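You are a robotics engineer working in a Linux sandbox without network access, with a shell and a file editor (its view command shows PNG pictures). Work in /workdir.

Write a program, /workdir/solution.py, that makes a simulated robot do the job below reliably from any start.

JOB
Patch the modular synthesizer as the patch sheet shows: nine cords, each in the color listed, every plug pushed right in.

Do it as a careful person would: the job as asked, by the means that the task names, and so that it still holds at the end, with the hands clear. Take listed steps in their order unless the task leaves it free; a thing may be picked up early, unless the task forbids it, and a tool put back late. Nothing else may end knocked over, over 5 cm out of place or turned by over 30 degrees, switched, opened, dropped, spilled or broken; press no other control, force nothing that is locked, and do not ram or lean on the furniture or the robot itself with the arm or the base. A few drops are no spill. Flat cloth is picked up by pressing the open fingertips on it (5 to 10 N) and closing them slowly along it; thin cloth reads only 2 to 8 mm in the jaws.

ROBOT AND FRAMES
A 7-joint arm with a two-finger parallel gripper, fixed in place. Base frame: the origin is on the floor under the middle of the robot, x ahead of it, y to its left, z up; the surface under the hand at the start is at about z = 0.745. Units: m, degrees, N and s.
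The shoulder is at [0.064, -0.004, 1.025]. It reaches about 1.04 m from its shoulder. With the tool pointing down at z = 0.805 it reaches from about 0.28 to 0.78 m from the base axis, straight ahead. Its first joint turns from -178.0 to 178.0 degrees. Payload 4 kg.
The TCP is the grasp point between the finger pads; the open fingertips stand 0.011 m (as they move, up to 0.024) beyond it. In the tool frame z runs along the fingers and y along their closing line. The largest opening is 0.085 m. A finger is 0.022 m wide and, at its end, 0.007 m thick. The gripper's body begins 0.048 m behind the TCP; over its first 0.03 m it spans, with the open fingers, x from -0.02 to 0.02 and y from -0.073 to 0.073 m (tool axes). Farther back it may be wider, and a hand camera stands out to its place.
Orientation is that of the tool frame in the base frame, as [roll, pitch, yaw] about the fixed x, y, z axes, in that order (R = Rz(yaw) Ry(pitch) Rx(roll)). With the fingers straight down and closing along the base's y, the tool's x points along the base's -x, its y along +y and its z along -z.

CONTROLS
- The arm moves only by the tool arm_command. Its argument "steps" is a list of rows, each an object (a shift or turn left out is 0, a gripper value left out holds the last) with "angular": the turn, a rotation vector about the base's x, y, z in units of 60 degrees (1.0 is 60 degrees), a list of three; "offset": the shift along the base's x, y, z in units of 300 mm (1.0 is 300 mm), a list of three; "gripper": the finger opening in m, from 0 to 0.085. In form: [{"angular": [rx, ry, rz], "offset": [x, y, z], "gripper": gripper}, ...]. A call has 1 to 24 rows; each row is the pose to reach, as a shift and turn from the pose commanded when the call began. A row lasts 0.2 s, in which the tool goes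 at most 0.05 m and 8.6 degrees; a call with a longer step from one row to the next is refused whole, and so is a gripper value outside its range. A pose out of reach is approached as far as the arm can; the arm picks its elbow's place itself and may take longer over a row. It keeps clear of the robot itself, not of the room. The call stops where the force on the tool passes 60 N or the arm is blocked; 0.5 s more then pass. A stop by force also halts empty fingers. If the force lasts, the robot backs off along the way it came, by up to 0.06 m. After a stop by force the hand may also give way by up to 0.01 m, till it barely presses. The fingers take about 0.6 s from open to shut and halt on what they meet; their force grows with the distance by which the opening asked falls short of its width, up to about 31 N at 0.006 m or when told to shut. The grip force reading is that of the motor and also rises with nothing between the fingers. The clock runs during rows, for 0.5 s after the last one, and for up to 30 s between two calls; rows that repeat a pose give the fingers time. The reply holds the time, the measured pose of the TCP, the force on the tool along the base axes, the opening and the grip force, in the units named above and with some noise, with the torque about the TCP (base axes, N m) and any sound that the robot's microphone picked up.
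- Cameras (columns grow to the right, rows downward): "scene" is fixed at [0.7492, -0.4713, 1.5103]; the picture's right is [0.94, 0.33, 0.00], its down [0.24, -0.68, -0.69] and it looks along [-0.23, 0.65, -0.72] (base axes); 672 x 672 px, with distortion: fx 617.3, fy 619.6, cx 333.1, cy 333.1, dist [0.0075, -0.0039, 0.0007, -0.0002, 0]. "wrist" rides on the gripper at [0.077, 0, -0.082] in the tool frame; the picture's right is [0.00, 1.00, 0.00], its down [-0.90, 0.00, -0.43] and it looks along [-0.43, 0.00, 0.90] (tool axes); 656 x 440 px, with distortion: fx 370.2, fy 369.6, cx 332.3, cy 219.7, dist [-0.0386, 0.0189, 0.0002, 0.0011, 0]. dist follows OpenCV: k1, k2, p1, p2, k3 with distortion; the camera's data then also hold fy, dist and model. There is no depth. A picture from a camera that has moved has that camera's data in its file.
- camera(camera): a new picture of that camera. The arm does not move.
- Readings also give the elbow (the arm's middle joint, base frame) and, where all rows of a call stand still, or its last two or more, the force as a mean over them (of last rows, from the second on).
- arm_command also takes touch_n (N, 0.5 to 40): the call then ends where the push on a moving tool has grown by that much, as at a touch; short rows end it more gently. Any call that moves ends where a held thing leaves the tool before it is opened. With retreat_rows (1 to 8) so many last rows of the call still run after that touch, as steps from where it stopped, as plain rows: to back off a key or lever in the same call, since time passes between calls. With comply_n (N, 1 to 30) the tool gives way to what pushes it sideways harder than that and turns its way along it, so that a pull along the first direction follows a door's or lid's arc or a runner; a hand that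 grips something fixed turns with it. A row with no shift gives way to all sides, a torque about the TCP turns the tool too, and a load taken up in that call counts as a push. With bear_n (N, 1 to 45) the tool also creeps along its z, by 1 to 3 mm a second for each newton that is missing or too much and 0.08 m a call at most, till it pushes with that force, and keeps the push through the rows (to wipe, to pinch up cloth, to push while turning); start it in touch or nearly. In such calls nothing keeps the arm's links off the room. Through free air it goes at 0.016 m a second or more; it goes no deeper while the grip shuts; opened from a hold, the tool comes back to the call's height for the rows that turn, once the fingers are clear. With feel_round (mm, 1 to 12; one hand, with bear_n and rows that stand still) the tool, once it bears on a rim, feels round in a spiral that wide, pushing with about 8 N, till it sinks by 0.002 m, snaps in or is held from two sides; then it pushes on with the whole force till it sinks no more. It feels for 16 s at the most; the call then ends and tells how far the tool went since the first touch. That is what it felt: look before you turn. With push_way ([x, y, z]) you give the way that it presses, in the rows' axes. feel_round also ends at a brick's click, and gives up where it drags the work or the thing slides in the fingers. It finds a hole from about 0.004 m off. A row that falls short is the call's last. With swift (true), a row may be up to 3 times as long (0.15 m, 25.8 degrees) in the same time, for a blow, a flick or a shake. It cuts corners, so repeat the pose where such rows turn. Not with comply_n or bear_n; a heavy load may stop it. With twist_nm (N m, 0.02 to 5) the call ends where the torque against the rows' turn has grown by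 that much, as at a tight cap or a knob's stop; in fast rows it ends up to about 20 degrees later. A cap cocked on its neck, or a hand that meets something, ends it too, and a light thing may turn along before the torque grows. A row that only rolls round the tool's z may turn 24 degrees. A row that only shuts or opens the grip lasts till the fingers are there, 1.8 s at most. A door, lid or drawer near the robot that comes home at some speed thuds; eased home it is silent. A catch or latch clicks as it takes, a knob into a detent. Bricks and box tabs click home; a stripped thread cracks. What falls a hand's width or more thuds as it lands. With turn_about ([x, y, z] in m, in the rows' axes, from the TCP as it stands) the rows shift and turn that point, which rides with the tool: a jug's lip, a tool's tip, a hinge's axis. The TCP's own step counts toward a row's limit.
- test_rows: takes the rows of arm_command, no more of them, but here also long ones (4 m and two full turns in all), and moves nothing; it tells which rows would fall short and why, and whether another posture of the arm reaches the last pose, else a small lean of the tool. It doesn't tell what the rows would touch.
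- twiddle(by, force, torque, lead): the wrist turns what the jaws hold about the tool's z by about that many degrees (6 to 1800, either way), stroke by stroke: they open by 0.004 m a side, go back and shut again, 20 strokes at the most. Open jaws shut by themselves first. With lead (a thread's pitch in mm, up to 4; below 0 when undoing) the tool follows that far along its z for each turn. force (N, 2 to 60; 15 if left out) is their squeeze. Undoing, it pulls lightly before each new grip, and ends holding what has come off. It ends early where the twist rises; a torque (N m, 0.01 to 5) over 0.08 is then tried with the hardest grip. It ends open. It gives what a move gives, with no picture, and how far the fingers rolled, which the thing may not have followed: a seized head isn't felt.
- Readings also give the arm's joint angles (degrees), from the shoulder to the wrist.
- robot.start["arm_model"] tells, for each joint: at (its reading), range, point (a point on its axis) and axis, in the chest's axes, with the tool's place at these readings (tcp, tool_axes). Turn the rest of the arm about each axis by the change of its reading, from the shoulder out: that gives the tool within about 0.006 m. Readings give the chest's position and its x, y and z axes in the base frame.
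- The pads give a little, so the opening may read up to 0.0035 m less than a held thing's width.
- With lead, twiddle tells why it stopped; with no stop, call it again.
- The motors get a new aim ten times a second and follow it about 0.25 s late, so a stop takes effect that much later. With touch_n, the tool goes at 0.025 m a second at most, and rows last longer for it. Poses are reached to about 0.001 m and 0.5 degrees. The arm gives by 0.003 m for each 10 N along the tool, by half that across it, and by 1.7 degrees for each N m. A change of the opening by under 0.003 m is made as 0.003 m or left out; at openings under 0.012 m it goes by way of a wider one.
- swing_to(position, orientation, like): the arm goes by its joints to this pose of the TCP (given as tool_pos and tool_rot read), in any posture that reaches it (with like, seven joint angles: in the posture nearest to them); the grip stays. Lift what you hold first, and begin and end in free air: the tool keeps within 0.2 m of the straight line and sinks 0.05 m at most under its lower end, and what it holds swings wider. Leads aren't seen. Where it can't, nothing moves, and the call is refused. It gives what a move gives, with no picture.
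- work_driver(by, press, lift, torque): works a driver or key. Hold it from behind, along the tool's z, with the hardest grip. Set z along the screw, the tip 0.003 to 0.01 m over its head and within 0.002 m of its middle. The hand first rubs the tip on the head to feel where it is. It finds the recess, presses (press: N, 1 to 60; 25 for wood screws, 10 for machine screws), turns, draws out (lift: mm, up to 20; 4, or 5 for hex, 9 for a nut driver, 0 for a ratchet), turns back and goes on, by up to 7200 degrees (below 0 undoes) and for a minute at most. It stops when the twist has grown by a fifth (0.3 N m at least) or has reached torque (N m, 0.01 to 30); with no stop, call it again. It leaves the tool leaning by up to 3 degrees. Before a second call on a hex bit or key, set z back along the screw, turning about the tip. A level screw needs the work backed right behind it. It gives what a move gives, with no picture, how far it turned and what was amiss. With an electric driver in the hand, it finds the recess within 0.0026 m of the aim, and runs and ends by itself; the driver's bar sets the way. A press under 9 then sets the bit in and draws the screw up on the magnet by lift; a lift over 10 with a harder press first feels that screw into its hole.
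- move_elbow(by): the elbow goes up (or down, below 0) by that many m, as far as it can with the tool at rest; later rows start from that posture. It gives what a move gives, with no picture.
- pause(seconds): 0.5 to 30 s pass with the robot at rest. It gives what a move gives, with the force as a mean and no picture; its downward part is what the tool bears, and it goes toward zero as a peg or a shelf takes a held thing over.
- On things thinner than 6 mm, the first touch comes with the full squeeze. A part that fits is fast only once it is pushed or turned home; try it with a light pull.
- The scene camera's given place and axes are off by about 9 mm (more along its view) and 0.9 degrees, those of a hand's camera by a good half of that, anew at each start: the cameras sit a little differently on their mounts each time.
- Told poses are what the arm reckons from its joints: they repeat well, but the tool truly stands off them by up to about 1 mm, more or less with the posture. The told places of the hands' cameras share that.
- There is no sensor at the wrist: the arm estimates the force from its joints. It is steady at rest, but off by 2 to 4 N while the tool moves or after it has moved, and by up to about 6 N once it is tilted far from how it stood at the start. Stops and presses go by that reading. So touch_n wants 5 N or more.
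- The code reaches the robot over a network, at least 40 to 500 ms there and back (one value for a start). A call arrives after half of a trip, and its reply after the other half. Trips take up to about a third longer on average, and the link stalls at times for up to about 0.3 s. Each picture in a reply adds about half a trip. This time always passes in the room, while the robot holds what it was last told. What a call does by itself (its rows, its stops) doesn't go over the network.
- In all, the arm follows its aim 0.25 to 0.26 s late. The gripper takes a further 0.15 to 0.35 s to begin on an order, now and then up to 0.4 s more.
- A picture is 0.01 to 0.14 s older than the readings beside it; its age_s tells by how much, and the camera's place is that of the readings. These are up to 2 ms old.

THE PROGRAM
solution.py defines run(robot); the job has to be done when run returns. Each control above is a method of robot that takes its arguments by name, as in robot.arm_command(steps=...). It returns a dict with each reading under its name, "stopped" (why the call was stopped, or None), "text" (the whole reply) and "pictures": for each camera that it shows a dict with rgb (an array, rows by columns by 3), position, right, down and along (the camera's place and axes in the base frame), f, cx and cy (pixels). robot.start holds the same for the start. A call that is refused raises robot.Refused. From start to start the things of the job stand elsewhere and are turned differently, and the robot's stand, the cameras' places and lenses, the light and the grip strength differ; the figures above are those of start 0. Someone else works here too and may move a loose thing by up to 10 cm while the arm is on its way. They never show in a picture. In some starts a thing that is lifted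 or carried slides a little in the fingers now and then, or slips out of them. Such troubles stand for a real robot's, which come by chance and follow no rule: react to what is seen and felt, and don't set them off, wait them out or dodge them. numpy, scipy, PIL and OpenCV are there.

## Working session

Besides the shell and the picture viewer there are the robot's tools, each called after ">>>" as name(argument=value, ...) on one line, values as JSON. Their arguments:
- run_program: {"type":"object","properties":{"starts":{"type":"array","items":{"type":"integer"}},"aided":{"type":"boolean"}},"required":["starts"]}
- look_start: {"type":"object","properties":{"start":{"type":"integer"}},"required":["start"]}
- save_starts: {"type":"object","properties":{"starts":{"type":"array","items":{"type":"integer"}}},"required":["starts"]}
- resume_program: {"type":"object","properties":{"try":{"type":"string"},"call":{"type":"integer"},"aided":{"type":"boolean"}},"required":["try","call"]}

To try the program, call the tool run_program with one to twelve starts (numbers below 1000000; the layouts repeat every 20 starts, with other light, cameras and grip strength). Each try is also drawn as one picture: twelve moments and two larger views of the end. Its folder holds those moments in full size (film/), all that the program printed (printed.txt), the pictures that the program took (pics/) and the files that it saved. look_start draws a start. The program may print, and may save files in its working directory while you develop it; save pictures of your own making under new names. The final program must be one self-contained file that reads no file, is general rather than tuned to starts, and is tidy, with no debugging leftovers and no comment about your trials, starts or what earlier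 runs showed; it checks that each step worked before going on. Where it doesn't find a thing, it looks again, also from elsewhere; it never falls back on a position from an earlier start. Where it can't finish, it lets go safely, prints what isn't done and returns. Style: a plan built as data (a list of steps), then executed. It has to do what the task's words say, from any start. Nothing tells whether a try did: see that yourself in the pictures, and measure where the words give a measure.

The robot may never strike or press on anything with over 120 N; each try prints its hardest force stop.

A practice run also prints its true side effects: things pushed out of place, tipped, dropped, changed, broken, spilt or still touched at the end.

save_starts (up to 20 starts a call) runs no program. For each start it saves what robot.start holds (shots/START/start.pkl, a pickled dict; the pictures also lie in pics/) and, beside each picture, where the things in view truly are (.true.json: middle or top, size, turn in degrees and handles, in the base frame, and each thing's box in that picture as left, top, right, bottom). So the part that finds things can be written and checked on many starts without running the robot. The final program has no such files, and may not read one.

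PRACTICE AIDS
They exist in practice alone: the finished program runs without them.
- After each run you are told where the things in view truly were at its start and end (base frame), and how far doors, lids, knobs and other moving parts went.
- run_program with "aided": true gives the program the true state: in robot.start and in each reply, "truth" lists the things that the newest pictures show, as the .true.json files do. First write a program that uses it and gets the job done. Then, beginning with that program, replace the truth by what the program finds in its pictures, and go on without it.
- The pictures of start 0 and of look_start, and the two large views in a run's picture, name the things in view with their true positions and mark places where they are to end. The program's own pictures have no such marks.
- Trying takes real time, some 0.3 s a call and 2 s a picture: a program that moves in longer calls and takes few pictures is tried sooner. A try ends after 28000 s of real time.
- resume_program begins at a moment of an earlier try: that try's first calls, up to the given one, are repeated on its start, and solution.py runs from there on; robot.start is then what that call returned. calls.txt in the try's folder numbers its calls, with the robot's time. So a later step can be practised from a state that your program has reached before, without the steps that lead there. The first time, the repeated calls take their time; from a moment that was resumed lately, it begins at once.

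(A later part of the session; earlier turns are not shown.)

```bash
cd /workdir; wc -l src/*.py; cat src/a_head.py src/b_view.py
```

```text
  254 src/a_head.py
  283 src/b_view.py
  170 src/c_plugs.py
  225 src/d_arm.py
  196 src/e_room.py
  186 src/f_pilot.py
  651 src/g_skills.py
 1965 total
"""Patch the modular synthesizer as its patch sheet shows.

A plug is taken from the table with the hand leaning over its cord, turned upright and pushed into its jack.
Places on the synthesizer are given in the panel frame: x along the panel to the right, y to its back, z up,
with the origin on the panel in the middle of the upper row of jacks. Poses are 4 x 4 matrices.
"""
import itertools
from dataclasses import dataclass
import os, pickle, time  #DBG

import cv2
import numpy as np
from scipy.spatial.transform import Rotation

cv2.setNumThreads(1)

# ---------------------------------------------------------------- the job

PATCH_SHEET = [
    ("yellow", "CLOCK: BEAT", "STEPS: CLOCK"),
    ("yellow", "CLOCK: BAR", "WOBBLE: RESET"),
    ("yellow", "STEPS: GATE", "SHAPE: GATE"),
    ("blue", "STEPS: PITCH", "TONE: PITCH"),
    ("blue", "WOBBLE: SINE", "FILTER: SWEEP"),
    ("blue", "SHAPE: OUT", "LEVEL: GAIN"),
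    ("red", "TONE: RAMP", "FILTER: IN"),
    ("red", "FILTER: OUT", "LEVEL: IN"),
    ("red", "LEVEL: OUT", "MAIN: IN"),
]
COLOURS = ("yellow", "blue", "red")
# Lines of the sheet, and whether their second jack comes first. A plug in the lower row bars the way to the jacks behind it.
WORK_ORDER = [(0, False), (6, False), (4, False), (2, False), (7, True), (1, False), (5, False), (3, False), (8, False)]

# Module, its upper jacks from left to right, its lower jack. Light and dark modules alternate.
MODULES = [
    ("CLOCK", ["BEAT"], "BAR"),
    ("STEPS", ["CLOCK", "GATE"], "PITCH"),
    ("WOBBLE", ["RESET", "SINE"], "SQUARE"),
    ("TONE", ["PITCH", "RAMP"], "PULSE"),
    ("SHAPE", ["GATE"], "OUT"),
    ("FILTER", ["IN", "SWEEP"], "OUT"),
    ("LEVEL", ["IN", "GAIN"], "OUT"),
    ("MAIN", ["IN"], "PHONES"),
]
MODULE_WIDTH = 0.054
MODULE_X = (np.arange(len(MODULES)) - 3.5) * MODULE_WIDTH
PANEL_FRONT, PANEL_BACK = -0.0623, 0.0663
LOWER_ROW, KNOB_ROW = -0.0381, 0.0275
RING_RADIUS = 0.0065
CASE_HEIGHT = 0.0508
CASE_LOW, CASE_HIGH = np.array([-0.236, -0.070, -0.06]), np.array([0.236, 0.074, 0.0])
TABLE_Z = 0.745


def list_jacks():
    jacks = {}
    for x, (module, upper, lower) in zip(MODULE_X, MODULES):
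        for k, name in enumerate(upper):
            shift = (k - (len(upper) - 1) / 2) * MODULE_WIDTH / 2
            jacks[f"{module}: {name}"] = np.array([x + shift, 0.0, 0.0])
        jacks[f"{module}: {lower}"] = np.array([x, LOWER_ROW, 0.0])
    return jacks


JACKS = list_jacks()

# A plug: the pin stands out of the barrel's front face, the strain relief follows behind the barrel.
PIN, BARREL, RELIEF = 0.0143, 0.024, 0.010
BARREL_RADIUS, CORD_RADIUS, CORD_LENGTH = 0.0045, 0.002, 0.285

# The hand, in the tool frame, with the fingers nearly shut.
FINGER_END, FINGER_HALF_WIDTH = 0.0244, 0.011
PINCH = np.array([0.0, 0.0, 0.02])

X, Y, UP = np.eye(3)


class Trouble(Exception):
    """A step did not work."""


def log(*a):  #DBG
    with open("log.txt", "a") as f:  #DBG
        print(*[np.round(x, 4) if isinstance(x, (np.ndarray, float)) else x for x in a], file=f)  #DBG


# ---------------------------------------------------------------- geometry

def unit(v):
    v = np.asarray(v, float)
    return v / np.maximum(np.linalg.norm(v, axis=-1, keepdims=True), 1e-12)


def norm(v):
    return np.linalg.norm(v, axis=-1)


def rotation(vector):
    return Rotation.from_rotvec(vector).as_matrix()


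def rotation_vector(matrix):
    return Rotation.from_matrix(matrix).as_rotvec()


def about(axis, degrees):
    return rotation(unit(axis) * np.radians(degrees))


def angle_between(a, b):
    return np.degrees(np.arccos(np.clip(np.sum(unit(a) * unit(b), -1), -1, 1)))


def level(v):
    return unit(v * np.array([1.0, 1.0, 0.0]))


def axes(z, x):
    """The rotation with this z axis whose x axis is nearest to the given one."""
    z = unit(z)
    x = unit(x - (x @ z) * z)
    return np.column_stack([x, np.cross(z, x), z])


def pose(place, turn=np.eye(3), point=np.zeros(3)):
    """The pose with this rotation that puts its own `point` at `place`."""
    matrix = np.eye(4)
    matrix[:3, :3] = turn
    matrix[:3, 3] = place - turn @ point
    return matrix


def apply(frame, points):
    return points @ frame[:3, :3].T + frame[:3, 3]


def inverse(frame):
    return pose(np.zeros(3), frame[:3, :3].T, frame[:3, 3])


def shifted(frame, by):
    return pose(frame[:3, 3] + by, frame[:3, :3])


def small_pose(six):
    return pose(six[:3], rotation(six[3:]))


def between(a, b, fractions):
    """Poses on the way from a to b, along which the pinch point goes straight."""
    f = np.asarray(fractions, float)[:, None]
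    turns = rotation(f * rotation_vector(b[:3, :3] @ a[:3, :3].T)) @ a[:3, :3]
    way = np.tile(np.eye(4), (len(f), 1, 1))
    way[:, :3, :3] = turns
    way[:, :3, 3] = (1 - f) * apply(a, PINCH) + f * apply(b, PINCH) - turns @ PINCH
    return way


def path_through(poses, step=0.04, turn=7.5):
    """Rows through the given poses, after the first, at most `step` m and `turn` degrees apart."""
    rows = []
    for a, b in zip(poses, poses[1:]):
        angle = norm(rotation_vector(b[:3, :3] @ a[:3, :3].T))
        length = norm(apply(b, PINCH) - apply(a, PINCH)) + angle * norm(PINCH)
        count = max(1, int(np.ceil(max(length / step, np.degrees(angle) / turn))))
        rows.extend(between(a, b, np.arange(1, count + 1) / count))
    return np.array(rows)


def turning(a, b, long_way=False):
    """Poses from a to b that turn about the vertical, the short or the long way round, and tilt evenly meanwhile."""
    x, y, z, w = Rotation.from_matrix(b[:3, :3] @ a[:3, :3].T).as_quat()
    yaw = (2 * np.arctan2(z, w) + np.pi) % (2 * np.pi) - np.pi
    tilt = rotation_vector(rotation(-yaw * UP) @ b[:3, :3] @ a[:3, :3].T)
    yaw -= np.copysign(2 * np.pi, yaw) * long_way
    fractions = np.linspace(0, 1, 2 + int(abs(yaw) / 0.8))[1:]
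    return [pose((1 - f) * apply(a, PINCH) + f * apply(b, PINCH), rotation(f * yaw * UP) @ rotation(f * tilt) @ a[:3, :3], PINCH)
            for f in fractions]


def joint_path(corners, step):
    """Postures through the given ones, at most `step` degrees apart."""
    legs = [np.linspace(a, b, 1 + int(np.ceil(np.max(np.degrees(np.abs(b - a)) / step))))[1:] for a, b in zip(corners, corners[1:])]
    return np.concatenate([corners[:1], *legs])


def block(xs, ys, zs):
    return np.array(list(itertools.product(xs, ys, zs)), float)


def robust_fit(misfit, x, step, scales):
    """Gauss-Newton steps that give little weight to errors beyond each of the scales in turn."""
    for scale in scales:
        error = misfit(x)
        slope = np.column_stack([(misfit(x + d) - misfit(x - d)) / (2 * step) for d in np.eye(len(x)) * step])
        weight = 1 / np.sqrt(1 + (error / scale) ** 2)
        x = x + np.clip(np.linalg.lstsq(slope * weight[:, None], -error * weight, rcond=None)[0], -3, 3)
    return x


# ---------------------------------------------------------------- the shape of the hand

def finger_end(gap):
    """How far the fingertips stand beyond the TCP; they swing on links."""
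    return np.sqrt(0.0575 ** 2 - (gap / 2 - 0.0055) ** 2) - 0.0331


def hand_parts(gap, spare=0.012):
    """The hand as blocks of eight corners each, in the tool frame; the fingers and their links come first."""
    y, z = gap / 2, finger_end(gap)
    knuckle = 0.063 + 0.12 * gap

    def link(half, inner, outer, heights):
        return np.array([[x, sides[k], heights[k]] for x in (-half, half) for sides in (inner, outer) for k in (0, 1)])

    finger = [
        block((-0.011, 0.011), (y, y + 0.007), (z - 0.0375, z)),
        link(0.008, (y + 0.007, y + 0.007), (y + 0.011, y + 0.0135), (z - 0.004, z - 0.018)),
        block((-0.008, 0.008), (y + 0.007, y + 0.0135), (z - 0.0375, z - 0.018)),
        link(0.0135 + spare / 2, (y + 0.004, 0.01), (y + 0.019 + spare, knuckle - 0.012 + spare), (z - 0.038, -0.056)),
    ]
    camera = block((-0.013, 0.013), (-0.013, 0.013), (-0.036, 0.0)) @ about(Y, -25.5).T + [0.077, 0, -0.082]
    body = [
        block((-0.02, 0.02), (-knuckle, knuckle), (-0.08, -0.048)),
        block((-0.027, 0.027), (-0.04, 0.04), (-0.3, -0.07)),
        block((-0.04, 0.04), (-0.027, 0.027), (-0.3, -0.07)),
        block((-0.058, -0.03), (-0.017, 0.017), (-0.12, -0.07)),
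        block((0.03, 0.075), (-0.047, 0.047), (-0.165, -0.125)),
        camera,
    ]
    return finger + [part * [1, -1, 1] for part in finger] + body


def hand_points(gap):
    """Points all over the hand, closest together on the fingers."""
    points = []
    for index, part in enumerate(hand_parts(gap)):
        corners = part.reshape(2, 2, 2, 3)
        spacing = 0.005 if index % 4 < 3 and index < 8 else 0.009 if index < 9 or index > 12 else 0.016
        edges = (corners[1, 0, 0], corners[0, 1, 1] - corners[0, 0, 1] + corners[0, 0, 0], corners[0, 0, 1])
        steps = [np.linspace(0, 1, int(np.ceil(norm(edge - corners[0, 0, 0]) / spacing)) + 1) for edge in edges]
        weights = [np.column_stack([1 - f, f]) for f in steps]
        grid = np.einsum("ai,bj,ck,ijkd->abcd", *weights, corners)
        skin = np.ones(grid.shape[:3], bool)
        skin[1:-1, 1:-1, 1:-1] = False
        points.append(grid[skin])
    return np.concatenate(points)


OPENING = 0.016
HAND = hand_points(OPENING)
FINGERTIPS = block(np.linspace(-0.011, 0.011, 9), [side * y for side in (-1, 1) for y in (0.0065, 0.009, 0.012, 0.015, 0.018)],
                   FINGER_END - np.array([0, 0.003, 0.006]))
FINGERTIPS = FINGERTIPS[(np.abs(FINGERTIPS[:, 1]) < 0.016) | (FINGERTIPS[:, 2] < FINGER_END - 0.002)]
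# ---------------------------------------------------------------- pictures

def sample(image, pixels):
    """Bilinear values of an image at pixel places of any shape."""
    flat = np.asarray(pixels, np.float32).reshape(-1, 2)
    padded = np.zeros((len(flat) // 256 * 256 + 256, 2), np.float32)
    padded[:len(flat)] = flat
    values = cv2.remap(image, padded.reshape(-1, 256, 2), None, cv2.INTER_LINEAR, borderMode=cv2.BORDER_REPLICATE)
    return values.reshape(-1)[:len(flat)].reshape(np.shape(pixels)[:-1])


def disc(radius):
    return cv2.getStructuringElement(cv2.MORPH_ELLIPSE, (2 * radius + 1, 2 * radius + 1))


class View:
    """A picture with its camera."""

    def __init__(self, picture, gap=None):
        self.rgb = picture["rgb"]
        self.focal = np.array([picture["f"], picture.get("fy", picture["f"])], float)
        self.centre = np.array([picture["cx"], picture["cy"]], float)
        self.distortion = np.array(picture.get("dist", np.zeros(5)), float)
        turn = Rotation.from_matrix(np.column_stack([picture[k] for k in ("right", "down", "along")])).as_matrix()
        self.told = self.camera = pose(np.array(picture["position"], float), turn)
        self.grey = cv2.cvtColor(self.rgb, cv2.COLOR_RGB2GRAY).astype(np.float32)
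        self.gap, self.tool = gap, None
        self.hand = np.zeros(self.grey.shape, np.float32)
        self._masks, self._fields = None, {}

    def mount_on_hand(self, told_mount, correction):
        """Place a hand camera's view by the camera's true seat, and mark what the fingers hide."""
        self.camera = self.told @ small_pose(correction)
        self.tool = self.told @ inverse(told_mount)
        self.hand = np.zeros(self.grey.shape, np.float32)
        for part in hand_parts(self.gap, spare=0)[:9]:
            hull = cv2.convexHull(self.project(apply(self.tool, part)).astype(np.float32))
            cv2.fillConvexPoly(self.hand, np.round(hull).astype(np.int32), 1.0)
        return self

    @property
    def place(self):
        return self.camera[:3, 3]

    def project(self, points, camera=None):
        camera = self.camera if camera is None else camera
        local = (points - camera[:3, 3]) @ camera[:3, :3]
        depth = np.maximum(local[..., 2], 1e-4)
        x, y = np.clip(local[..., 0] / depth, -4, 4), np.clip(local[..., 1] / depth, -4, 4)
        k1, k2, p1, p2, k3 = self.distortion
        r = np.minimum(x * x + y * y, 2.0)
        radial = 1 + r * (k1 + r * (k2 + r * k3))
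        bent = np.stack([x * radial + 2 * p1 * x * y + p2 * (r + 2 * x * x),
                         y * radial + p1 * (r + 2 * y * y) + 2 * p2 * x * y], -1)
        return bent * self.focal + self.centre

    def rays(self, pixels):
        """Directions through pixels, scaled to unit depth."""
        matrix = np.array([[self.focal[0], 0, self.centre[0]], [0, self.focal[1], self.centre[1]], [0, 0, 1]])
        flat = cv2.undistortPoints(np.asarray(pixels, float).reshape(-1, 1, 2), matrix, self.distortion)[:, 0]
        return np.column_stack([flat, np.ones(len(flat))]) @ self.camera[:3, :3].T

    def pixel_size(self, points):
        """Metres per pixel at these points."""
        return np.maximum((points - self.place) @ self.camera[:3, 2], 1e-4) / self.focal[0]

    def shows(self, pixels, margin=2):
        """Which pixel places lie in the picture and are not behind the hand."""
        height, width = self.grey.shape
        inside = np.all((pixels >= margin) & (pixels <= np.array([width, height]) - 1 - margin), -1)
        return inside & (sample(self.hand, pixels) < 0.5)

    @property
    def masks(self):
        if self._masks is None:
            self._masks = colour_masks(self.rgb)
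        return self._masks

    @property
    def cords(self):
        return self.masks["yellow"] | self.masks["blue"] | self.masks["red"]

    def field(self, colour):
        """Signed distance in pixels to the outline of a colour, positive inside; other cords may cross it."""
        if colour not in self._fields:
            mask = self.masks[colour]
            mask = mask | (cv2.morphologyEx(mask, cv2.MORPH_CLOSE, disc(7)) & cv2.dilate(self.cords & ~mask, disc(1)))
            inner = cv2.distanceTransform(mask, cv2.DIST_L2, cv2.DIST_MASK_PRECISE)
            outer = cv2.distanceTransform(1 - mask, cv2.DIST_L2, cv2.DIST_MASK_PRECISE)
            signed = np.where(mask > 0, inner - 0.5, 0.5 - np.minimum(outer, 200)).astype(np.float32)
            self._fields[colour] = cv2.GaussianBlur(signed, (0, 0), 0.6)
        return self._fields[colour]


def colour_masks(rgb):
    """Where a picture shows the yellow, blue and red of the cords."""
    hue, saturation, value = cv2.split(cv2.cvtColor(cv2.GaussianBlur(rgb.astype(np.float32), (0, 0), 0.6), cv2.COLOR_RGB2HSV))
    chroma = saturation * value
    masks = {
        "yellow": (hue > 36) & (hue < 70) & (saturation > 0.55) & (chroma > 22),
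        "blue": (hue > 205) & (hue < 240) & (saturation > 0.42) & (chroma > 22),
        "red": ((hue < 13) | (hue > 345)) & (saturation > 0.55) & (chroma > 25),
    }
    return {name: cv2.morphologyEx(mask.astype(np.uint8), cv2.MORPH_CLOSE, disc(1)) for name, mask in masks.items()}


# ---------------------------------------------------------------- finding the panel

def panel_edges():
    """Points on the printed edges of the panel, their normals from dark to light, and which are straight."""
    points, normals = [], []
    half = MODULE_WIDTH / 2 - 0.0003
    for x in MODULE_X[::2]:
        for side in (-1, 1):
            for y in np.linspace(PANEL_FRONT + 0.004, PANEL_BACK - 0.004, 25):
                points.append([x + side * half, y, 0])
                normals.append(-side * X)
        for y, normal in ((PANEL_FRONT, Y), (PANEL_BACK, -Y)):
            for shift in np.linspace(-0.016, 0.016, 9):
                points.append([x + shift, y, 0])
                normals.append(normal)
    straight = len(points)
    for jack in JACKS.values():
        light = np.floor(jack[0] / MODULE_WIDTH) % 2 == 0
        for angle in np.linspace(0, 2 * np.pi, 16, endpoint=False):
            out = np.array([np.cos(angle), np.sin(angle), 0])
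            points.append(jack * [1, 1, 0] + RING_RADIUS * out)
            normals.append(out if light else -out)
    return np.array(points), np.array(normals), np.arange(len(points)) < straight


EDGE_POINTS, EDGE_NORMALS, EDGE_STRAIGHT = panel_edges()


def panel_pose(four):
    return pose(four[:3], rotation(UP * four[3]))


def panel_numbers(panel):
    return np.append(panel[:3, 3], np.arctan2(panel[1, 0], panel[0, 0]))


def guess_panels(view, height):
    """Likely poses of the panel, from its stripes in a picture laid flat at the panel's height."""
    cell, reach, half = 0.005, 220, 46
    xs = np.arange(-reach, reach + 1) * cell
    grid = np.stack([*np.meshgrid(xs, xs), np.full((len(xs), len(xs)), height)], -1)
    pixels = view.project(grid)
    flat = cv2.GaussianBlur(np.log(sample(view.grey, pixels) + 15), (0, 0), 1)
    flat = np.tanh((flat - cv2.GaussianBlur(flat, (0, 0), 8)) / 0.25) * view.shows(pixels)
    local = grid[reach - half:reach + half + 1, reach - half:reach + half + 1]
    places = grid[half:-half, half:-half]
    found = []
    for yaw in np.radians(np.arange(-180, 180, 2.0)):
        turn = rotation(UP * yaw)
        x, y = local @ turn[:, 0], local @ turn[:, 1]
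        inside = (np.abs(x) < 4 * MODULE_WIDTH) & (y > PANEL_FRONT) & (y < PANEL_BACK)
        stripes = np.where(np.floor(x / MODULE_WIDTH) % 2 == 0, 1, -1) * inside / inside.sum()
        match = cv2.matchTemplate(flat.astype(np.float32), stripes.astype(np.float32), cv2.TM_CCORR)
        match[places @ turn[:, 1] < 0.15] = -1
        best = np.unravel_index(match.argmax(), match.shape)
        found.append((match[best], np.append(places[best], yaw)))
    guesses = []
    for score, four in sorted(found, key=lambda item: -item[0]):
        if score > 0.2 and all(norm(four[:2] - other[:2]) > 0.04 for other in guesses):
            guesses.append(four)
    return [panel_pose(four) for four in guesses[:3]]


@dataclass
class Edges:
    """Points in space that were matched to edges in a picture."""
    points: np.ndarray
    pixels: np.ndarray
    normals: np.ndarray
    sought: int

    def misfit(self, view, frame, camera):
        return np.sum((view.project(apply(frame, self.points), camera) - self.pixels) * self.normals, 1)


def match_edges(view, frame, points, tangents, normals, reach, on_hand=False):
    """Find edges that go from dark to light along their normals, within `reach` of where they are expected."""
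    offsets = np.linspace(-reach, reach, 25)
    pixels = view.project(apply(frame, points[:, None] + offsets[:, None] * normals[:, None]))
    free = (on_hand | view.shows(pixels).all(1)) & (sample(view.cords.astype(np.float32), pixels).max(1) < 0.3)
    profile = sample(view.grey, pixels) + 10
    slope = np.gradient(cv2.GaussianBlur(profile, (5, 1), 1), axis=1)
    peak = np.clip(slope.argmax(1), 2, len(offsets) - 3)
    rows = np.arange(len(points))
    before, at, after = (slope[rows, peak + k] for k in (-1, 0, 1))
    fine = np.clip(0.5 * (after - before) / np.maximum(2 * at - before - after, 1e-6), -1, 1)
    rise = profile[rows, np.minimum(peak + 5, 24)] / profile[rows, np.maximum(peak - 5, 0)]
    good = free & (rise > 1.25) & (at >= slope.max(1))
    found = pixels[rows, peak] + fine[:, None] * (pixels[rows, peak + 1] - pixels[rows, peak - 1]) / 2
    across = unit((view.project(apply(frame, points + 1e-3 * tangents)) - pixels[:, 12])[:, ::-1] * [1, -1])
    return Edges(points[good], found[good], across[good], free.sum())


def match_panel(view, panel, reach):
    use = EDGE_STRAIGHT | (reach < 0.0035)
    return match_edges(view, panel, EDGE_POINTS[use], np.cross(UP, EDGE_NORMALS[use]), EDGE_NORMALS[use], reach)


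def fit_panel(views, panel, reaches):
    """Fit the panel's pose to views; also gives the share of its visible edges that agree."""
    first = numbers = panel_numbers(panel)

    def misfit(x):
        return np.concatenate([edges.misfit(view, panel_pose(x), view.camera) for view, edges in zip(views, matches)])

    for reach in reaches:
        matches = [match_panel(view, panel_pose(numbers), reach) for view in views]
        if sum(len(edges.points) for edges in matches) < 30:
            return panel, 0.0
        numbers = robust_fit(lambda x: np.append(misfit(x), np.tile((x - first) * [2, 2, 40, 0.5], 8)),
                             numbers, 1e-5, max(0.4, reach * 300) * np.array([4, 2, 1, 1]))
    return panel_pose(numbers), np.sum(np.abs(misfit(numbers)) < 0.9) / sum(edges.sought for edges in matches)


def find_panel(view, guesses=None):
    """The best fit of the panel to one view, and its share of agreeing edges; the stripes repeat, so neighbours are tried."""
    guesses = guess_panels(view, TABLE_Z + CASE_HEIGHT) if guesses is None else guesses
    fits = [fit_panel([view], shifted(guess, guess[:3, 0] * 2 * MODULE_WIDTH * k), (0.012, 0.006, 0.003))
            for guess in guesses for k in (0, -1, 1)]
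    return max(fits, key=lambda fit: fit[1], default=(None, 0.0))


# ---------------------------------------------------------------- the hand camera's seat

def finger_edges(gap):
    """Points on the outline of the fingertips as the hand camera sees it, their tangents and outward normals."""
    near, far, inner, end = 0.0087, -0.0108, gap / 2 + 0.0001, finger_end(gap)
    edges = []
    for side in (1, -1):
        edges += [([near, side * (inner + k), end], Y, unit(X + UP)) for k in np.linspace(0.0015, 0.0055, 6)]
        edges += [([near, side * (inner + 0.0071), end - k], UP, side * Y) for k in np.linspace(0.001, 0.004, 3)]
        edges += [([k, side * inner, end], X, -side * Y) for k in np.linspace(-0.009, 0.007, 6)]
        edges += [([far, side * inner, end - k], UP, -side * Y) for k in np.linspace(0.002, 0.012, 4)]
    return [np.array(column, float) for column in zip(*edges)]


def search_seat(views, told_mount, correction):
    """The shift of the hand camera with which the fingers best cover their place in the pictures."""
    shifts = block(np.linspace(-0.016, 0.016, 27), np.linspace(-0.016, 0.016, 27), np.linspace(-0.034, 0.034, 29))
    seat = told_mount @ small_pose(np.append(np.zeros(3), correction[3:]))
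    scores = 0.0
    for view in views:
        points, _, normals = finger_edges(view.gap)
        light = np.log(cv2.GaussianBlur(view.grey, (0, 0), 1.5) + 10)
        places = points - (shifts @ told_mount[:3, :3].T)[:, None]
        outside, inside = (sample(light, view.project(places + k * normals, seat)) for k in (0.001, -0.001))
        scores = scores + np.clip(outside - inside, -0.3, 0.5).sum(1)
    return shifts[scores.argmax()]


def calibrate(views, panel, told_mount):
    """The panel's pose and the hand camera's correction, from the panel's print and the fingers' outline."""
    first = numbers = np.append(panel_numbers(panel), np.zeros(6))

    def misfit(x):
        correction = small_pose(x[4:])
        parts = [0.5 * edges.misfit(view, panel_pose(x), view.told @ correction) for view, edges in zip(views, printed)]
        parts += [edges.misfit(view, np.eye(4), told_mount @ correction) for view, edges in zip(views, fingers)]
        return np.concatenate(parts + [np.tile((x - first) * ([1, 1, 5, 0.2] + [5] * 3 + [4] * 3), 8)])

    for panel_reach, finger_reach in ((0.012, 0), (0.006, 0), (0.003, 0), (0.003, 0.002), (0.0015, 0.001)):
        for view in views:
            view.mount_on_hand(told_mount, numbers[4:])
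        printed, fingers = [match_panel(view, panel_pose(numbers), panel_reach) for view in views], []
        if finger_reach > 0.001:
            numbers = np.concatenate([numbers[:4], search_seat(views[:3], told_mount, numbers[4:]), numbers[7:]])
        if finger_reach:
            fingers = [match_edges(view.mount_on_hand(told_mount, numbers[4:]), view.tool, *finger_edges(view.gap), finger_reach, True)
                       for view in views]
        numbers = robust_fit(misfit, numbers, 1e-5, max(0.4, panel_reach * 150) * np.array([16, 4, 2, 1, 1]))
    for view in views:
        view.mount_on_hand(told_mount, numbers[4:])
    agreeing = [np.mean(np.abs(edges.misfit(view, view.tool, view.camera)) < 1) * len(edges.points) / max(edges.sought, 1)
                for view, edges in zip(views, fingers) if len(edges.points)]
    return panel_pose(numbers), numbers[4:], np.median(agreeing or [0])
```

```bash
cd /workdir; cat src/c_plugs.py src/d_arm.py
```

```text
# ---------------------------------------------------------------- finding plugs

@dataclass
class Plug:
    colour: str
    front: np.ndarray    # middle of the barrel's front face
    axis: np.ndarray     # from the cord to the pin
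    misfit: float = 0.0  # of its outline in the pictures, in metres

    def at(self, along):
        return self.front + np.multiply.outer(along, self.axis)

    @property
    def middle(self):
        return self.at(-BARREL / 2)

    def moved(self, frame):
        return Plug(self.colour, apply(frame, self.front), frame[:3, :3] @ self.axis, self.misfit)


def outline_table():
    """Points of a plug's coloured outline: place along it, radius, angle from its side toward its front."""
    half = [(s, BARREL_RADIUS, 0) for s in np.linspace(-0.023, -0.002, 7)]
    half += [(-0.027, 0.0036, 0), (-0.03, 0.0032, 0), (-0.033, 0.0027, 0)]
    half += [(0, BARREL_RADIUS, angle) for angle in (20, 40, 55, 70, 84)]
    return np.array(half + [(s, radius, 180 - angle) for s, radius, angle in half])


OUTLINE = outline_table()


def outline(front, axis, eye):
    """Points in space on the outline of plugs as seen from `eye`; works on arrays of plugs."""
    sight = unit(eye - front + axis * BARREL / 2)
    side = unit(np.cross(axis, sight))
    forward = np.cross(side, axis) * np.where(np.sum(axis * sight, -1, keepdims=True) < 0, 1, -1)
    along, radius, angle = (OUTLINE[:, k, None] for k in range(3))
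    return (front[..., None, :] + along * axis[..., None, :]
            + radius * (np.cos(np.radians(angle)) * side[..., None, :] + np.sin(np.radians(angle)) * forward[..., None, :]))


def colour_depth(view, colour, points):
    """How far, in metres, points appear inside a colour, and which of them the view shows."""
    pixels = view.project(points)
    return sample(view.field(colour), pixels) * view.pixel_size(points), view.shows(pixels)


def plug_misfit(views, colour, front, axis):
    """Mean distance of plugs' outlines from the outline of their colour, over the views that show them."""
    total, count = 0.0, 0.0
    spine = front[..., None, :] + np.array([-0.004, -0.012, -0.021, -0.03, -0.039])[:, None] * axis[..., None, :]
    for view in views:
        depth, shown = colour_depth(view, colour, outline(front, axis, view.place))
        inner, _ = colour_depth(view, colour, spine)
        error = np.minimum(np.abs(depth), 0.002).mean(-1) + np.clip(0.0005 - inner, 0, 0.002).mean(-1)
        seen = shown.mean(-1) > 0.9
        total, count = total + error * seen, count + seen
    return np.where(count > 0, total / np.maximum(count, 1), 1.0), count


def shows_plug(view, plug):
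    return view.shows(view.project(outline(plug.front, plug.axis, view.place))).mean() > 0.9


def lying_on(ground):
    return [(0.0, ground + BARREL_RADIUS), (-BARREL, ground + BARREL_RADIUS)]


def fit_plug(views, plug, rests=()):
    """Fit a plug to the views that show it; `rests` are places along it whose heights are known."""
    views = [view for view in views if shows_plug(view, plug)]
    across = axes(plug.axis, np.roll(plug.axis, 1) * [1, -1, 1] + 1e-3)[:, :2]

    def unpack(x):
        axis = unit(plug.axis + across @ x[3:] / 20)
        return plug.middle + x[:3] / 1000 + axis * BARREL / 2, axis

    def misfit(x):
        front, axis = unpack(x)
        parts = [colour_depth(view, plug.colour, outline(front, axis, view.place))[0] * 1000 for view in views]
        parts += [np.full(12, (front[2] + along * axis[2] - height) * 1000) for along, height in rests]
        return np.concatenate(parts + [x * 0.03])

    x = robust_fit(misfit, np.zeros(5), 0.1, (0.8, 0.5, 0.3, 0.3, 0.3, 0.3))
    front, axis = unpack(x)
    return Plug(plug.colour, front, axis, float(plug_misfit(views, plug.colour, front, axis)[0]))


def sphere_directions(count):
    k = np.arange(count) + 0.5
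    z, angle = 1 - 2 * k / count, np.pi * (1 + 5 ** 0.5) * k
    return np.column_stack([np.sqrt(1 - z * z) * np.cos(angle), np.sqrt(1 - z * z) * np.sin(angle), z])


def ridge_pixels(view, colour):
    """Pixels along the middle of a colour's patches, and the half width there."""
    field = view.field(colour)
    rows, columns = np.nonzero((field > 1.0) & (field > cv2.dilate(field, disc(1)) - 0.3))
    return np.column_stack([columns, rows]).astype(float), field[rows, columns]


def best_plugs(views, colour, seeds, scores, directions, limit, rests=(), views_needed=1):
    """Plugs that fit at the seed points, the best first."""
    plugs = []
    shifts = np.linspace(-0.01, 0.01, 7)[:, None, None] + BARREL / 2
    for _ in range(16):
        if not len(seeds):
            break
        near = norm(seeds - seeds[scores.argmax()]) < 0.012
        weights = np.exp((scores[near] - scores.max()) / 0.0003)
        centre = weights @ seeds[near] / weights.sum()
        fronts = (centre + shifts * directions).reshape(-1, 3)
        tried = np.tile(directions, (len(shifts), 1))
        errors, count = plug_misfit(views, colour, fronts, tried)
        errors[count < views_needed] = 1
        first = errors.argmin()
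        second = np.where(tried @ tried[first] < 0.5, errors, 1).argmin()
        fits = [fit_plug(views, Plug(colour, fronts[k], tried[k]), rests) for k in (first, second) if errors[k] < 0.0016]
        plug = min(fits, key=lambda fit: fit.misfit, default=None)
        if plug is not None and plug.misfit < limit:
            plugs.append(plug)
            near |= norm(seeds[:, None] - plug.at(np.linspace(-0.03, 0, 7))).min(1) < 0.006
        seeds, scores = seeds[~near], scores[~near]
    return distinct(plugs)


def distinct(plugs):
    kept = []
    for plug in sorted(plugs, key=lambda plug: plug.misfit):
        spine = plug.at(np.linspace(-BARREL, 0, 6))
        if all(other.colour != plug.colour or norm(spine - other.middle).min() > 0.007 for other in kept):
            kept.append(plug)
    return kept


def lying_plugs(view, colour, table):
    """Plugs of a colour that lie on the table, from one view."""
    pixels, half_width = ridge_pixels(view, colour)
    if not len(pixels):
        return []
    rays = view.rays(pixels)
    height = table + BARREL_RADIUS
    points = view.place + rays * ((height - view.place[2]) / np.minimum(rays[:, 2], -0.05))[:, None]
    radius = half_width * view.pixel_size(points)
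    thick = (radius > 0.0031) & (radius < 0.007) & (rays[:, 2] < -0.3)
    angles = np.radians(np.arange(0, 360, 10))
    directions = np.column_stack([np.cos(angles), np.sin(angles), 0 * angles])
    return best_plugs([view], colour, points[thick], -np.abs(radius[thick] - 0.0045), directions, 0.0007, lying_on(table))


def plugs_in_space(views, colour, wanted):
    """Plugs of a colour in any attitude, from views taken from several places; `wanted` limits the search."""
    seeds = []
    for view in views:
        pixels, half_width = ridge_pixels(view, colour)
        if len(pixels):
            depths = np.outer(view.focal[0] * BARREL_RADIUS / half_width, np.linspace(0.72, 1.3, 40))
            points = (view.place + view.rays(pixels)[:, None] * depths[..., None]).reshape(-1, 3)
            seeds.append(points[wanted(points)])
    seeds = np.concatenate(seeds or [np.zeros((0, 3))])
    if not len(seeds):
        return []
    depths, shown = map(np.array, zip(*(colour_depth(view, colour, seeds) for view in views)))
    thick = shown & (depths > 0.003)
    good = (thick.sum(0) >= 2) & (thick.sum(0) >= shown.sum(0) - 1)
    scores = np.where(thick, np.minimum(depths, 0.0045) - 0.0025, 0).sum(0)
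    plugs = best_plugs(views, colour, seeds[good], scores[good], sphere_directions(220), 0.0008, views_needed=2)
    return [plug for plug in plugs if wanted(plug.middle[None])[0]]


# ---------------------------------------------------------------- the arm

class Kinematics:
    """The arm's joints, for many postures at once."""

    def __init__(self, start):
        model, chest = start["arm_model"], np.array(start["chest position"])
        self.zero, self.range = np.radians(model["at"]), np.radians(model["range"])
        self.points, self.axes = np.array(model["point"]) + chest, unit(model["axis"])
        self.tool = pose(np.array(model["tcp"]) + chest, Rotation.from_matrix(np.array(model["tool_axes"]).T).as_matrix())
        self.cross = np.array([np.cross(np.eye(3), axis) for axis in self.axes])
        self.shoulder = self.points[1]

    def forward(self, joints):
        """Tool places, tool rotations, Jacobians and the joints' places."""
        turn, shift = np.tile(np.eye(3), (len(joints), 1, 1)), np.zeros((len(joints), 3))
        points, directions = [], []
        for angle, point, axis, cross in zip((joints - self.zero).T, self.points, self.axes, self.cross):
            points.append(turn @ point + shift)
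            directions.append(turn @ axis)
            turn = turn @ (np.eye(3) + np.sin(angle)[:, None, None] * cross + (1 - np.cos(angle))[:, None, None] * (cross @ cross))
            shift = points[-1] - turn @ point
        place = turn @ self.tool[:3, 3] + shift
        points, directions = np.stack(points, 1), np.stack(directions, 1)
        jacobian = np.concatenate([np.cross(directions, place[:, None] - points), 0.3 * directions], 2).transpose(0, 2, 1)
        return place, turn @ self.tool[:3, :3], jacobian, points

    def step(self, joints, goals, wish=None):
        """One least-motion step toward the goal poses: new joints, error before it, the elbow's height."""
        place, turn, jacobian, points = self.forward(joints)
        error = np.concatenate([goals[:, :3, 3] - place, 0.3 * rotation_vector(goals[:, :3, :3] @ turn.transpose(0, 2, 1))], 1)
        solver = jacobian.transpose(0, 2, 1) @ np.linalg.inv(jacobian @ jacobian.transpose(0, 2, 1) + 2e-5 * np.eye(6))
        change = (solver @ error[..., None])[..., 0]
        if wish is not None:
            change += wish - (solver @ jacobian @ wish[..., None])[..., 0]
        change *= np.minimum(1, 0.35 / np.maximum(np.abs(change).max(1, keepdims=True), 1e-9))
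        return joints + change, norm(error), points[:, 3, 2]

    def drift(self, joints):
        """How far the tool gives sideways for each metre that it gives upward under a push."""
        jacobian = self.forward(joints[None])[2][0, :3]
        give = jacobian @ (np.array([1, 2, 1.3, 1, 1, 1, 1]) * jacobian[2])
        return give / give[2] - UP

    def margin(self, joints):
        """Degrees to the nearest end of a joint's range; the elbow's ends count as a little farther off."""
        room = np.minimum(joints - self.range[:, 0], self.range[:, 1] - joints)
        room[..., 3] = np.minimum(2 * (self.range[3, 1] - joints[..., 3]), joints[..., 3] - np.radians(12))
        return np.degrees(room.min(-1))

    def postures(self, goals):
        """For each pose the plainest posture, elbow up, and its margin, which is negative out of reach."""
        goals = np.repeat(np.asarray(goals), 4, 0)
        wrist = goals[:, :3, 3] - 0.31 * goals[:, :3, 2] - self.shoulder
        bearing = np.arctan2(wrist[:, 1], wrist[:, 0])
        joints = np.tile([[0, 0.5, 0, 1.5, 0, q6, q7] for q6 in (1.1, -0.9) for q7 in (1.0, -1.0)], (len(goals) // 4, 1))
        joints[:, 0] = bearing
        for k in range(45):
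            wish = np.maximum(self.range[:, 0] + 0.25 - joints, 0) - np.maximum(joints - self.range[:, 1] + 0.25, 0)
            wish[:, 2] -= 0.4 * joints[:, 2]
            joints, error, _ = self.step(joints, goals, wish * (k < 38))
            joints[:, ::2] = (joints[:, ::2] + np.pi) % (2 * np.pi) - np.pi
            joints[:, 1::2] = np.clip(joints[:, 1::2], self.range[1::2, 0], self.range[1::2, 1])
        margin = np.where(error < 0.002, self.margin(joints), -1 - 100 * error)
        cost = np.abs(joints[:, 2::2]) @ [1, 0.5, 0.2] + 0.2 * np.maximum(12 - margin, 0) + 10 * (margin < 0)
        best = np.arange(0, len(goals), 4) + cost.reshape(-1, 4).argmin(1)
        return joints[best], margin[best]

    def track(self, joints, paths):
        """What the arm makes of rows, for several paths: last joints, least margin, lowest elbow and largest joint step."""
        joints = np.broadcast_to(joints, (len(paths), 7)).copy()
        margin, elbow, strain = np.full(len(paths), 90.0), np.full(len(paths), 9.0), np.zeros(len(paths))
        for k in range(max(map(len, paths))):
            goals, before = np.array([path[min(k, len(path) - 1)] for path in paths]), joints.copy()
            busy = np.flatnonzero([k < len(path) and least > -5 for path, least in zip(paths, margin)])
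            for _ in range(12):
                if len(busy):
                    joints[busy], error, height = self.step(joints[busy], goals[busy])
                    elbow[busy] = np.minimum(elbow[busy], height)
                    busy = busy[error > 0.002]
            margin = np.minimum(margin, self.margin(joints))
            margin[busy] = -9
            strain = np.maximum(strain, np.degrees(np.abs(joints - before).max(1)))
        return joints, margin, elbow, strain

    def poses(self, joints):
        places, turns, _, _ = self.forward(joints)
        return np.array([pose(place, turn) for place, turn in zip(places, turns)])

    def lifted(self, joints, degrees):
        """The posture with the whole arm tipped up about the shoulder."""
        return joints + np.eye(7)[1] * np.copysign(np.radians(degrees), self.forward(joints[None])[2][0, 2, 1])


class Arm:
    """The robot's controls, in terms of poses."""

    def __init__(self, robot):
        self.robot = robot
        start = robot.start
        if "arm_model" not in start:  #DBG
            start = pickle.load(open(f"/workdir/shots/{int(os.getcwd().split('start')[-1].split('_')[0]) % 20}/start.pkl", "rb"))  #DBG
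        self.kinematics = Kinematics(start)
        self.bias, self.snapped = np.eye(4), False
        self.note(robot.start)
        self.aim = self.pose
        self.mounts, self.correction, self.view = [], np.zeros(6), None
        self.calls, self.began = 0, time.time()  #DBG

    def note(self, reply):
        """Take in a reply's readings; tells whether the move was done in full."""
        self.reply = reply  #DBG
        self.reading = pose(np.array(reply["tool_pos"]), Rotation.from_euler("xyz", reply["tool_rot"], degrees=True).as_matrix())
        self.pose = self.reading @ self.bias
        self.snapped |= "snap" in reply["text"]
        self.joints = np.radians(reply["joint angles"])
        self.gap = reply["finger_gap"]
        self.force = np.array(reply["wrist_force"])
        return not reply["stopped"] and "out of reach" not in reply["text"]

    def say(self, tag, goal=None):  #DBG
        self.calls += 1; r = self.reply  #DBG
        skip = ('time', 'tool_pos', 'tool_rot', 'wrist_force', 'ft_torque', 'finger_gap', 'gripper_force', 'joint angles', 'elbow', 'chest position', 'chest axes', "joints allow a turn about the tool's z of", 'mean force')  #DBG
        extra = [l for l in r['text'].split('\n') if l.split(':')[0] not in skip]  #DBG
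        err = '' if goal is None else np.round((self.pose[:3, 3] - goal[:3, 3]) * 1e3, 1)  #DBG
        log(f"    #{self.calls} {tag} t={r['time']} w={time.time() - self.began:.0f}", r['tool_pos'], err, 'F', r['wrist_force'], r['finger_gap'], np.round(r['joint angles']).astype(int), *extra)  #DBG

    def steps(self, rows):
        return [{"offset": ((row[:3, 3] - self.aim[:3, 3]) / 0.3).tolist(),
                 "angular": (np.degrees(rotation_vector(row[:3, :3] @ self.aim[:3, :3].T)) / 60).tolist()} for row in rows]

    def reaches(self, rows):
        """Whether the robot itself finds these rows within its reach."""
        picked = np.unique(np.linspace(0, len(rows) - 1, 24).round().astype(int))
        self.calls += 1  #DBG
        try:
            text = self.robot.test_rows(steps=self.steps(rows[picked]))["text"]
        except self.robot.Refused:
            return True
        log(f"    #{self.calls} test", text[:150])  #DBG
        return "fall short" not in text

    def follow(self, rows, grip=None, **options):
        """Go through the rows; tells whether all were reached."""
        for first in range(0, len(rows), 24):
            part = rows[first:first + 24]
            steps = self.steps(part)
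            if grip is not None:
                steps[0]["gripper"] = float(grip)
            done = self.note(self.robot.arm_command(steps=steps, **options))
            self.say(f"rows{len(steps)}", part[-1])  #DBG
            self.aim = part[-1] if done else self.pose
            if not done:
                return False
        return True

    def move(self, *poses, step=0.04, turn=7.5, rest=0, grip=None, **options):
        rows = path_through([self.aim, *poses], step, turn)
        return self.follow(np.concatenate([rows] + [rows[-1:]] * rest), grip, **options)

    def shift(self, by, **options):
        return self.move(shifted(self.aim, by), **options)

    def grip(self, gap):
        self.follow([self.aim], gap)

    def swing(self, goal, joints):
        try:
            done = self.note(self.robot.swing_to(
                position=goal[:3, 3].tolist(), orientation=Rotation.from_matrix(goal[:3, :3]).as_euler("xyz", degrees=True).tolist(),
                like=np.degrees(joints).tolist()))
        except self.robot.Refused:
            log("swing refused"); self.calls += 1  #DBG
            return False
        self.say("swing", goal)  #DBG
        self.aim = self.pose
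        return done

    @property
    def told_mount(self):
        """The hand camera's pose in the tool frame, as the robot tells it."""
        mean = np.mean(self.mounts, 0)
        return pose(mean[:3, 3], Rotation.from_matrix(mean[:3, :3]).as_matrix())

    def view_of(self, picture):
        view = View(picture, self.gap)
        if not self.correction.any():
            self.mounts.append(inverse(self.reading) @ view.told)
        return view.mount_on_hand(self.told_mount, self.correction)

    def look(self, pressing=False):
        """A view from the hand. It tells the tool's pose best, so later moves count from it unless the hand presses."""
        reply = self.robot.camera(camera="wrist")
        self.snapped |= "snap" in reply["text"]
        picture = reply["pictures"]["wrist"]
        view = self.view = self.view_of(picture)
        self.calls += 1; view.n = self.calls; log(f"    #{self.calls} look", np.round((view.tool[:3, 3] - self.aim[:3, 3]) * 1e3, 1), np.degrees(rotation_vector(view.tool[:3, :3] @ self.aim[:3, :3].T)).round(1))  #DBG
        os.makedirs("d", exist_ok=True); cv2.imwrite(f"d/{self.calls:04d}.png", view.rgb[:, :, ::-1]); pickle.dump(dict(pic={k: v for k, v in picture.items() if k != "rgb"}, gap=self.gap, pose=self.pose, mount=self.told_mount, corr=self.correction), open(f"d/{self.calls:04d}.pkl", "wb"))  #DBG
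        self.pose, self.bias = view.tool, inverse(self.reading) @ view.tool
        if not pressing:
            self.aim = view.tool
        return view

    def would_show(self, tool, points):
        """Whether the hand camera would show these points from a pose, past the fingers as they stood in the last view."""
        return self.view.shows(self.view.project(points, tool @ inverse(self.view.tool) @ self.view.camera), 10).all()

    def scene(self):
        view = View(self.robot.camera(camera="scene")["pictures"]["scene"])
        self.calls += 1; log(f"    #{self.calls} scene"); os.makedirs("d", exist_ok=True); cv2.imwrite(f"d/{self.calls:04d}s.png", view.rgb[:, :, ::-1])  #DBG
        return view


CAMERA_MOUNT = pose(np.array([0.077, 0, -0.081]), axes([-0.43, 0, 0.903], Y))


def viewpoint(target, distance, sight, heading):
    """The tool pose whose camera looks along `sight`, with the heading upward in the picture and the target above the fingers."""
    turn = axes(sight, np.cross(heading, UP))
    return pose(target, turn, distance * np.array([0, -0.12, 1])) @ inverse(CAMERA_MOUNT)


def leaning(direction, degrees):
    """The direction that leans from straight down toward a level direction."""
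    return about(np.cross(direction, UP), degrees) @ -UP
```

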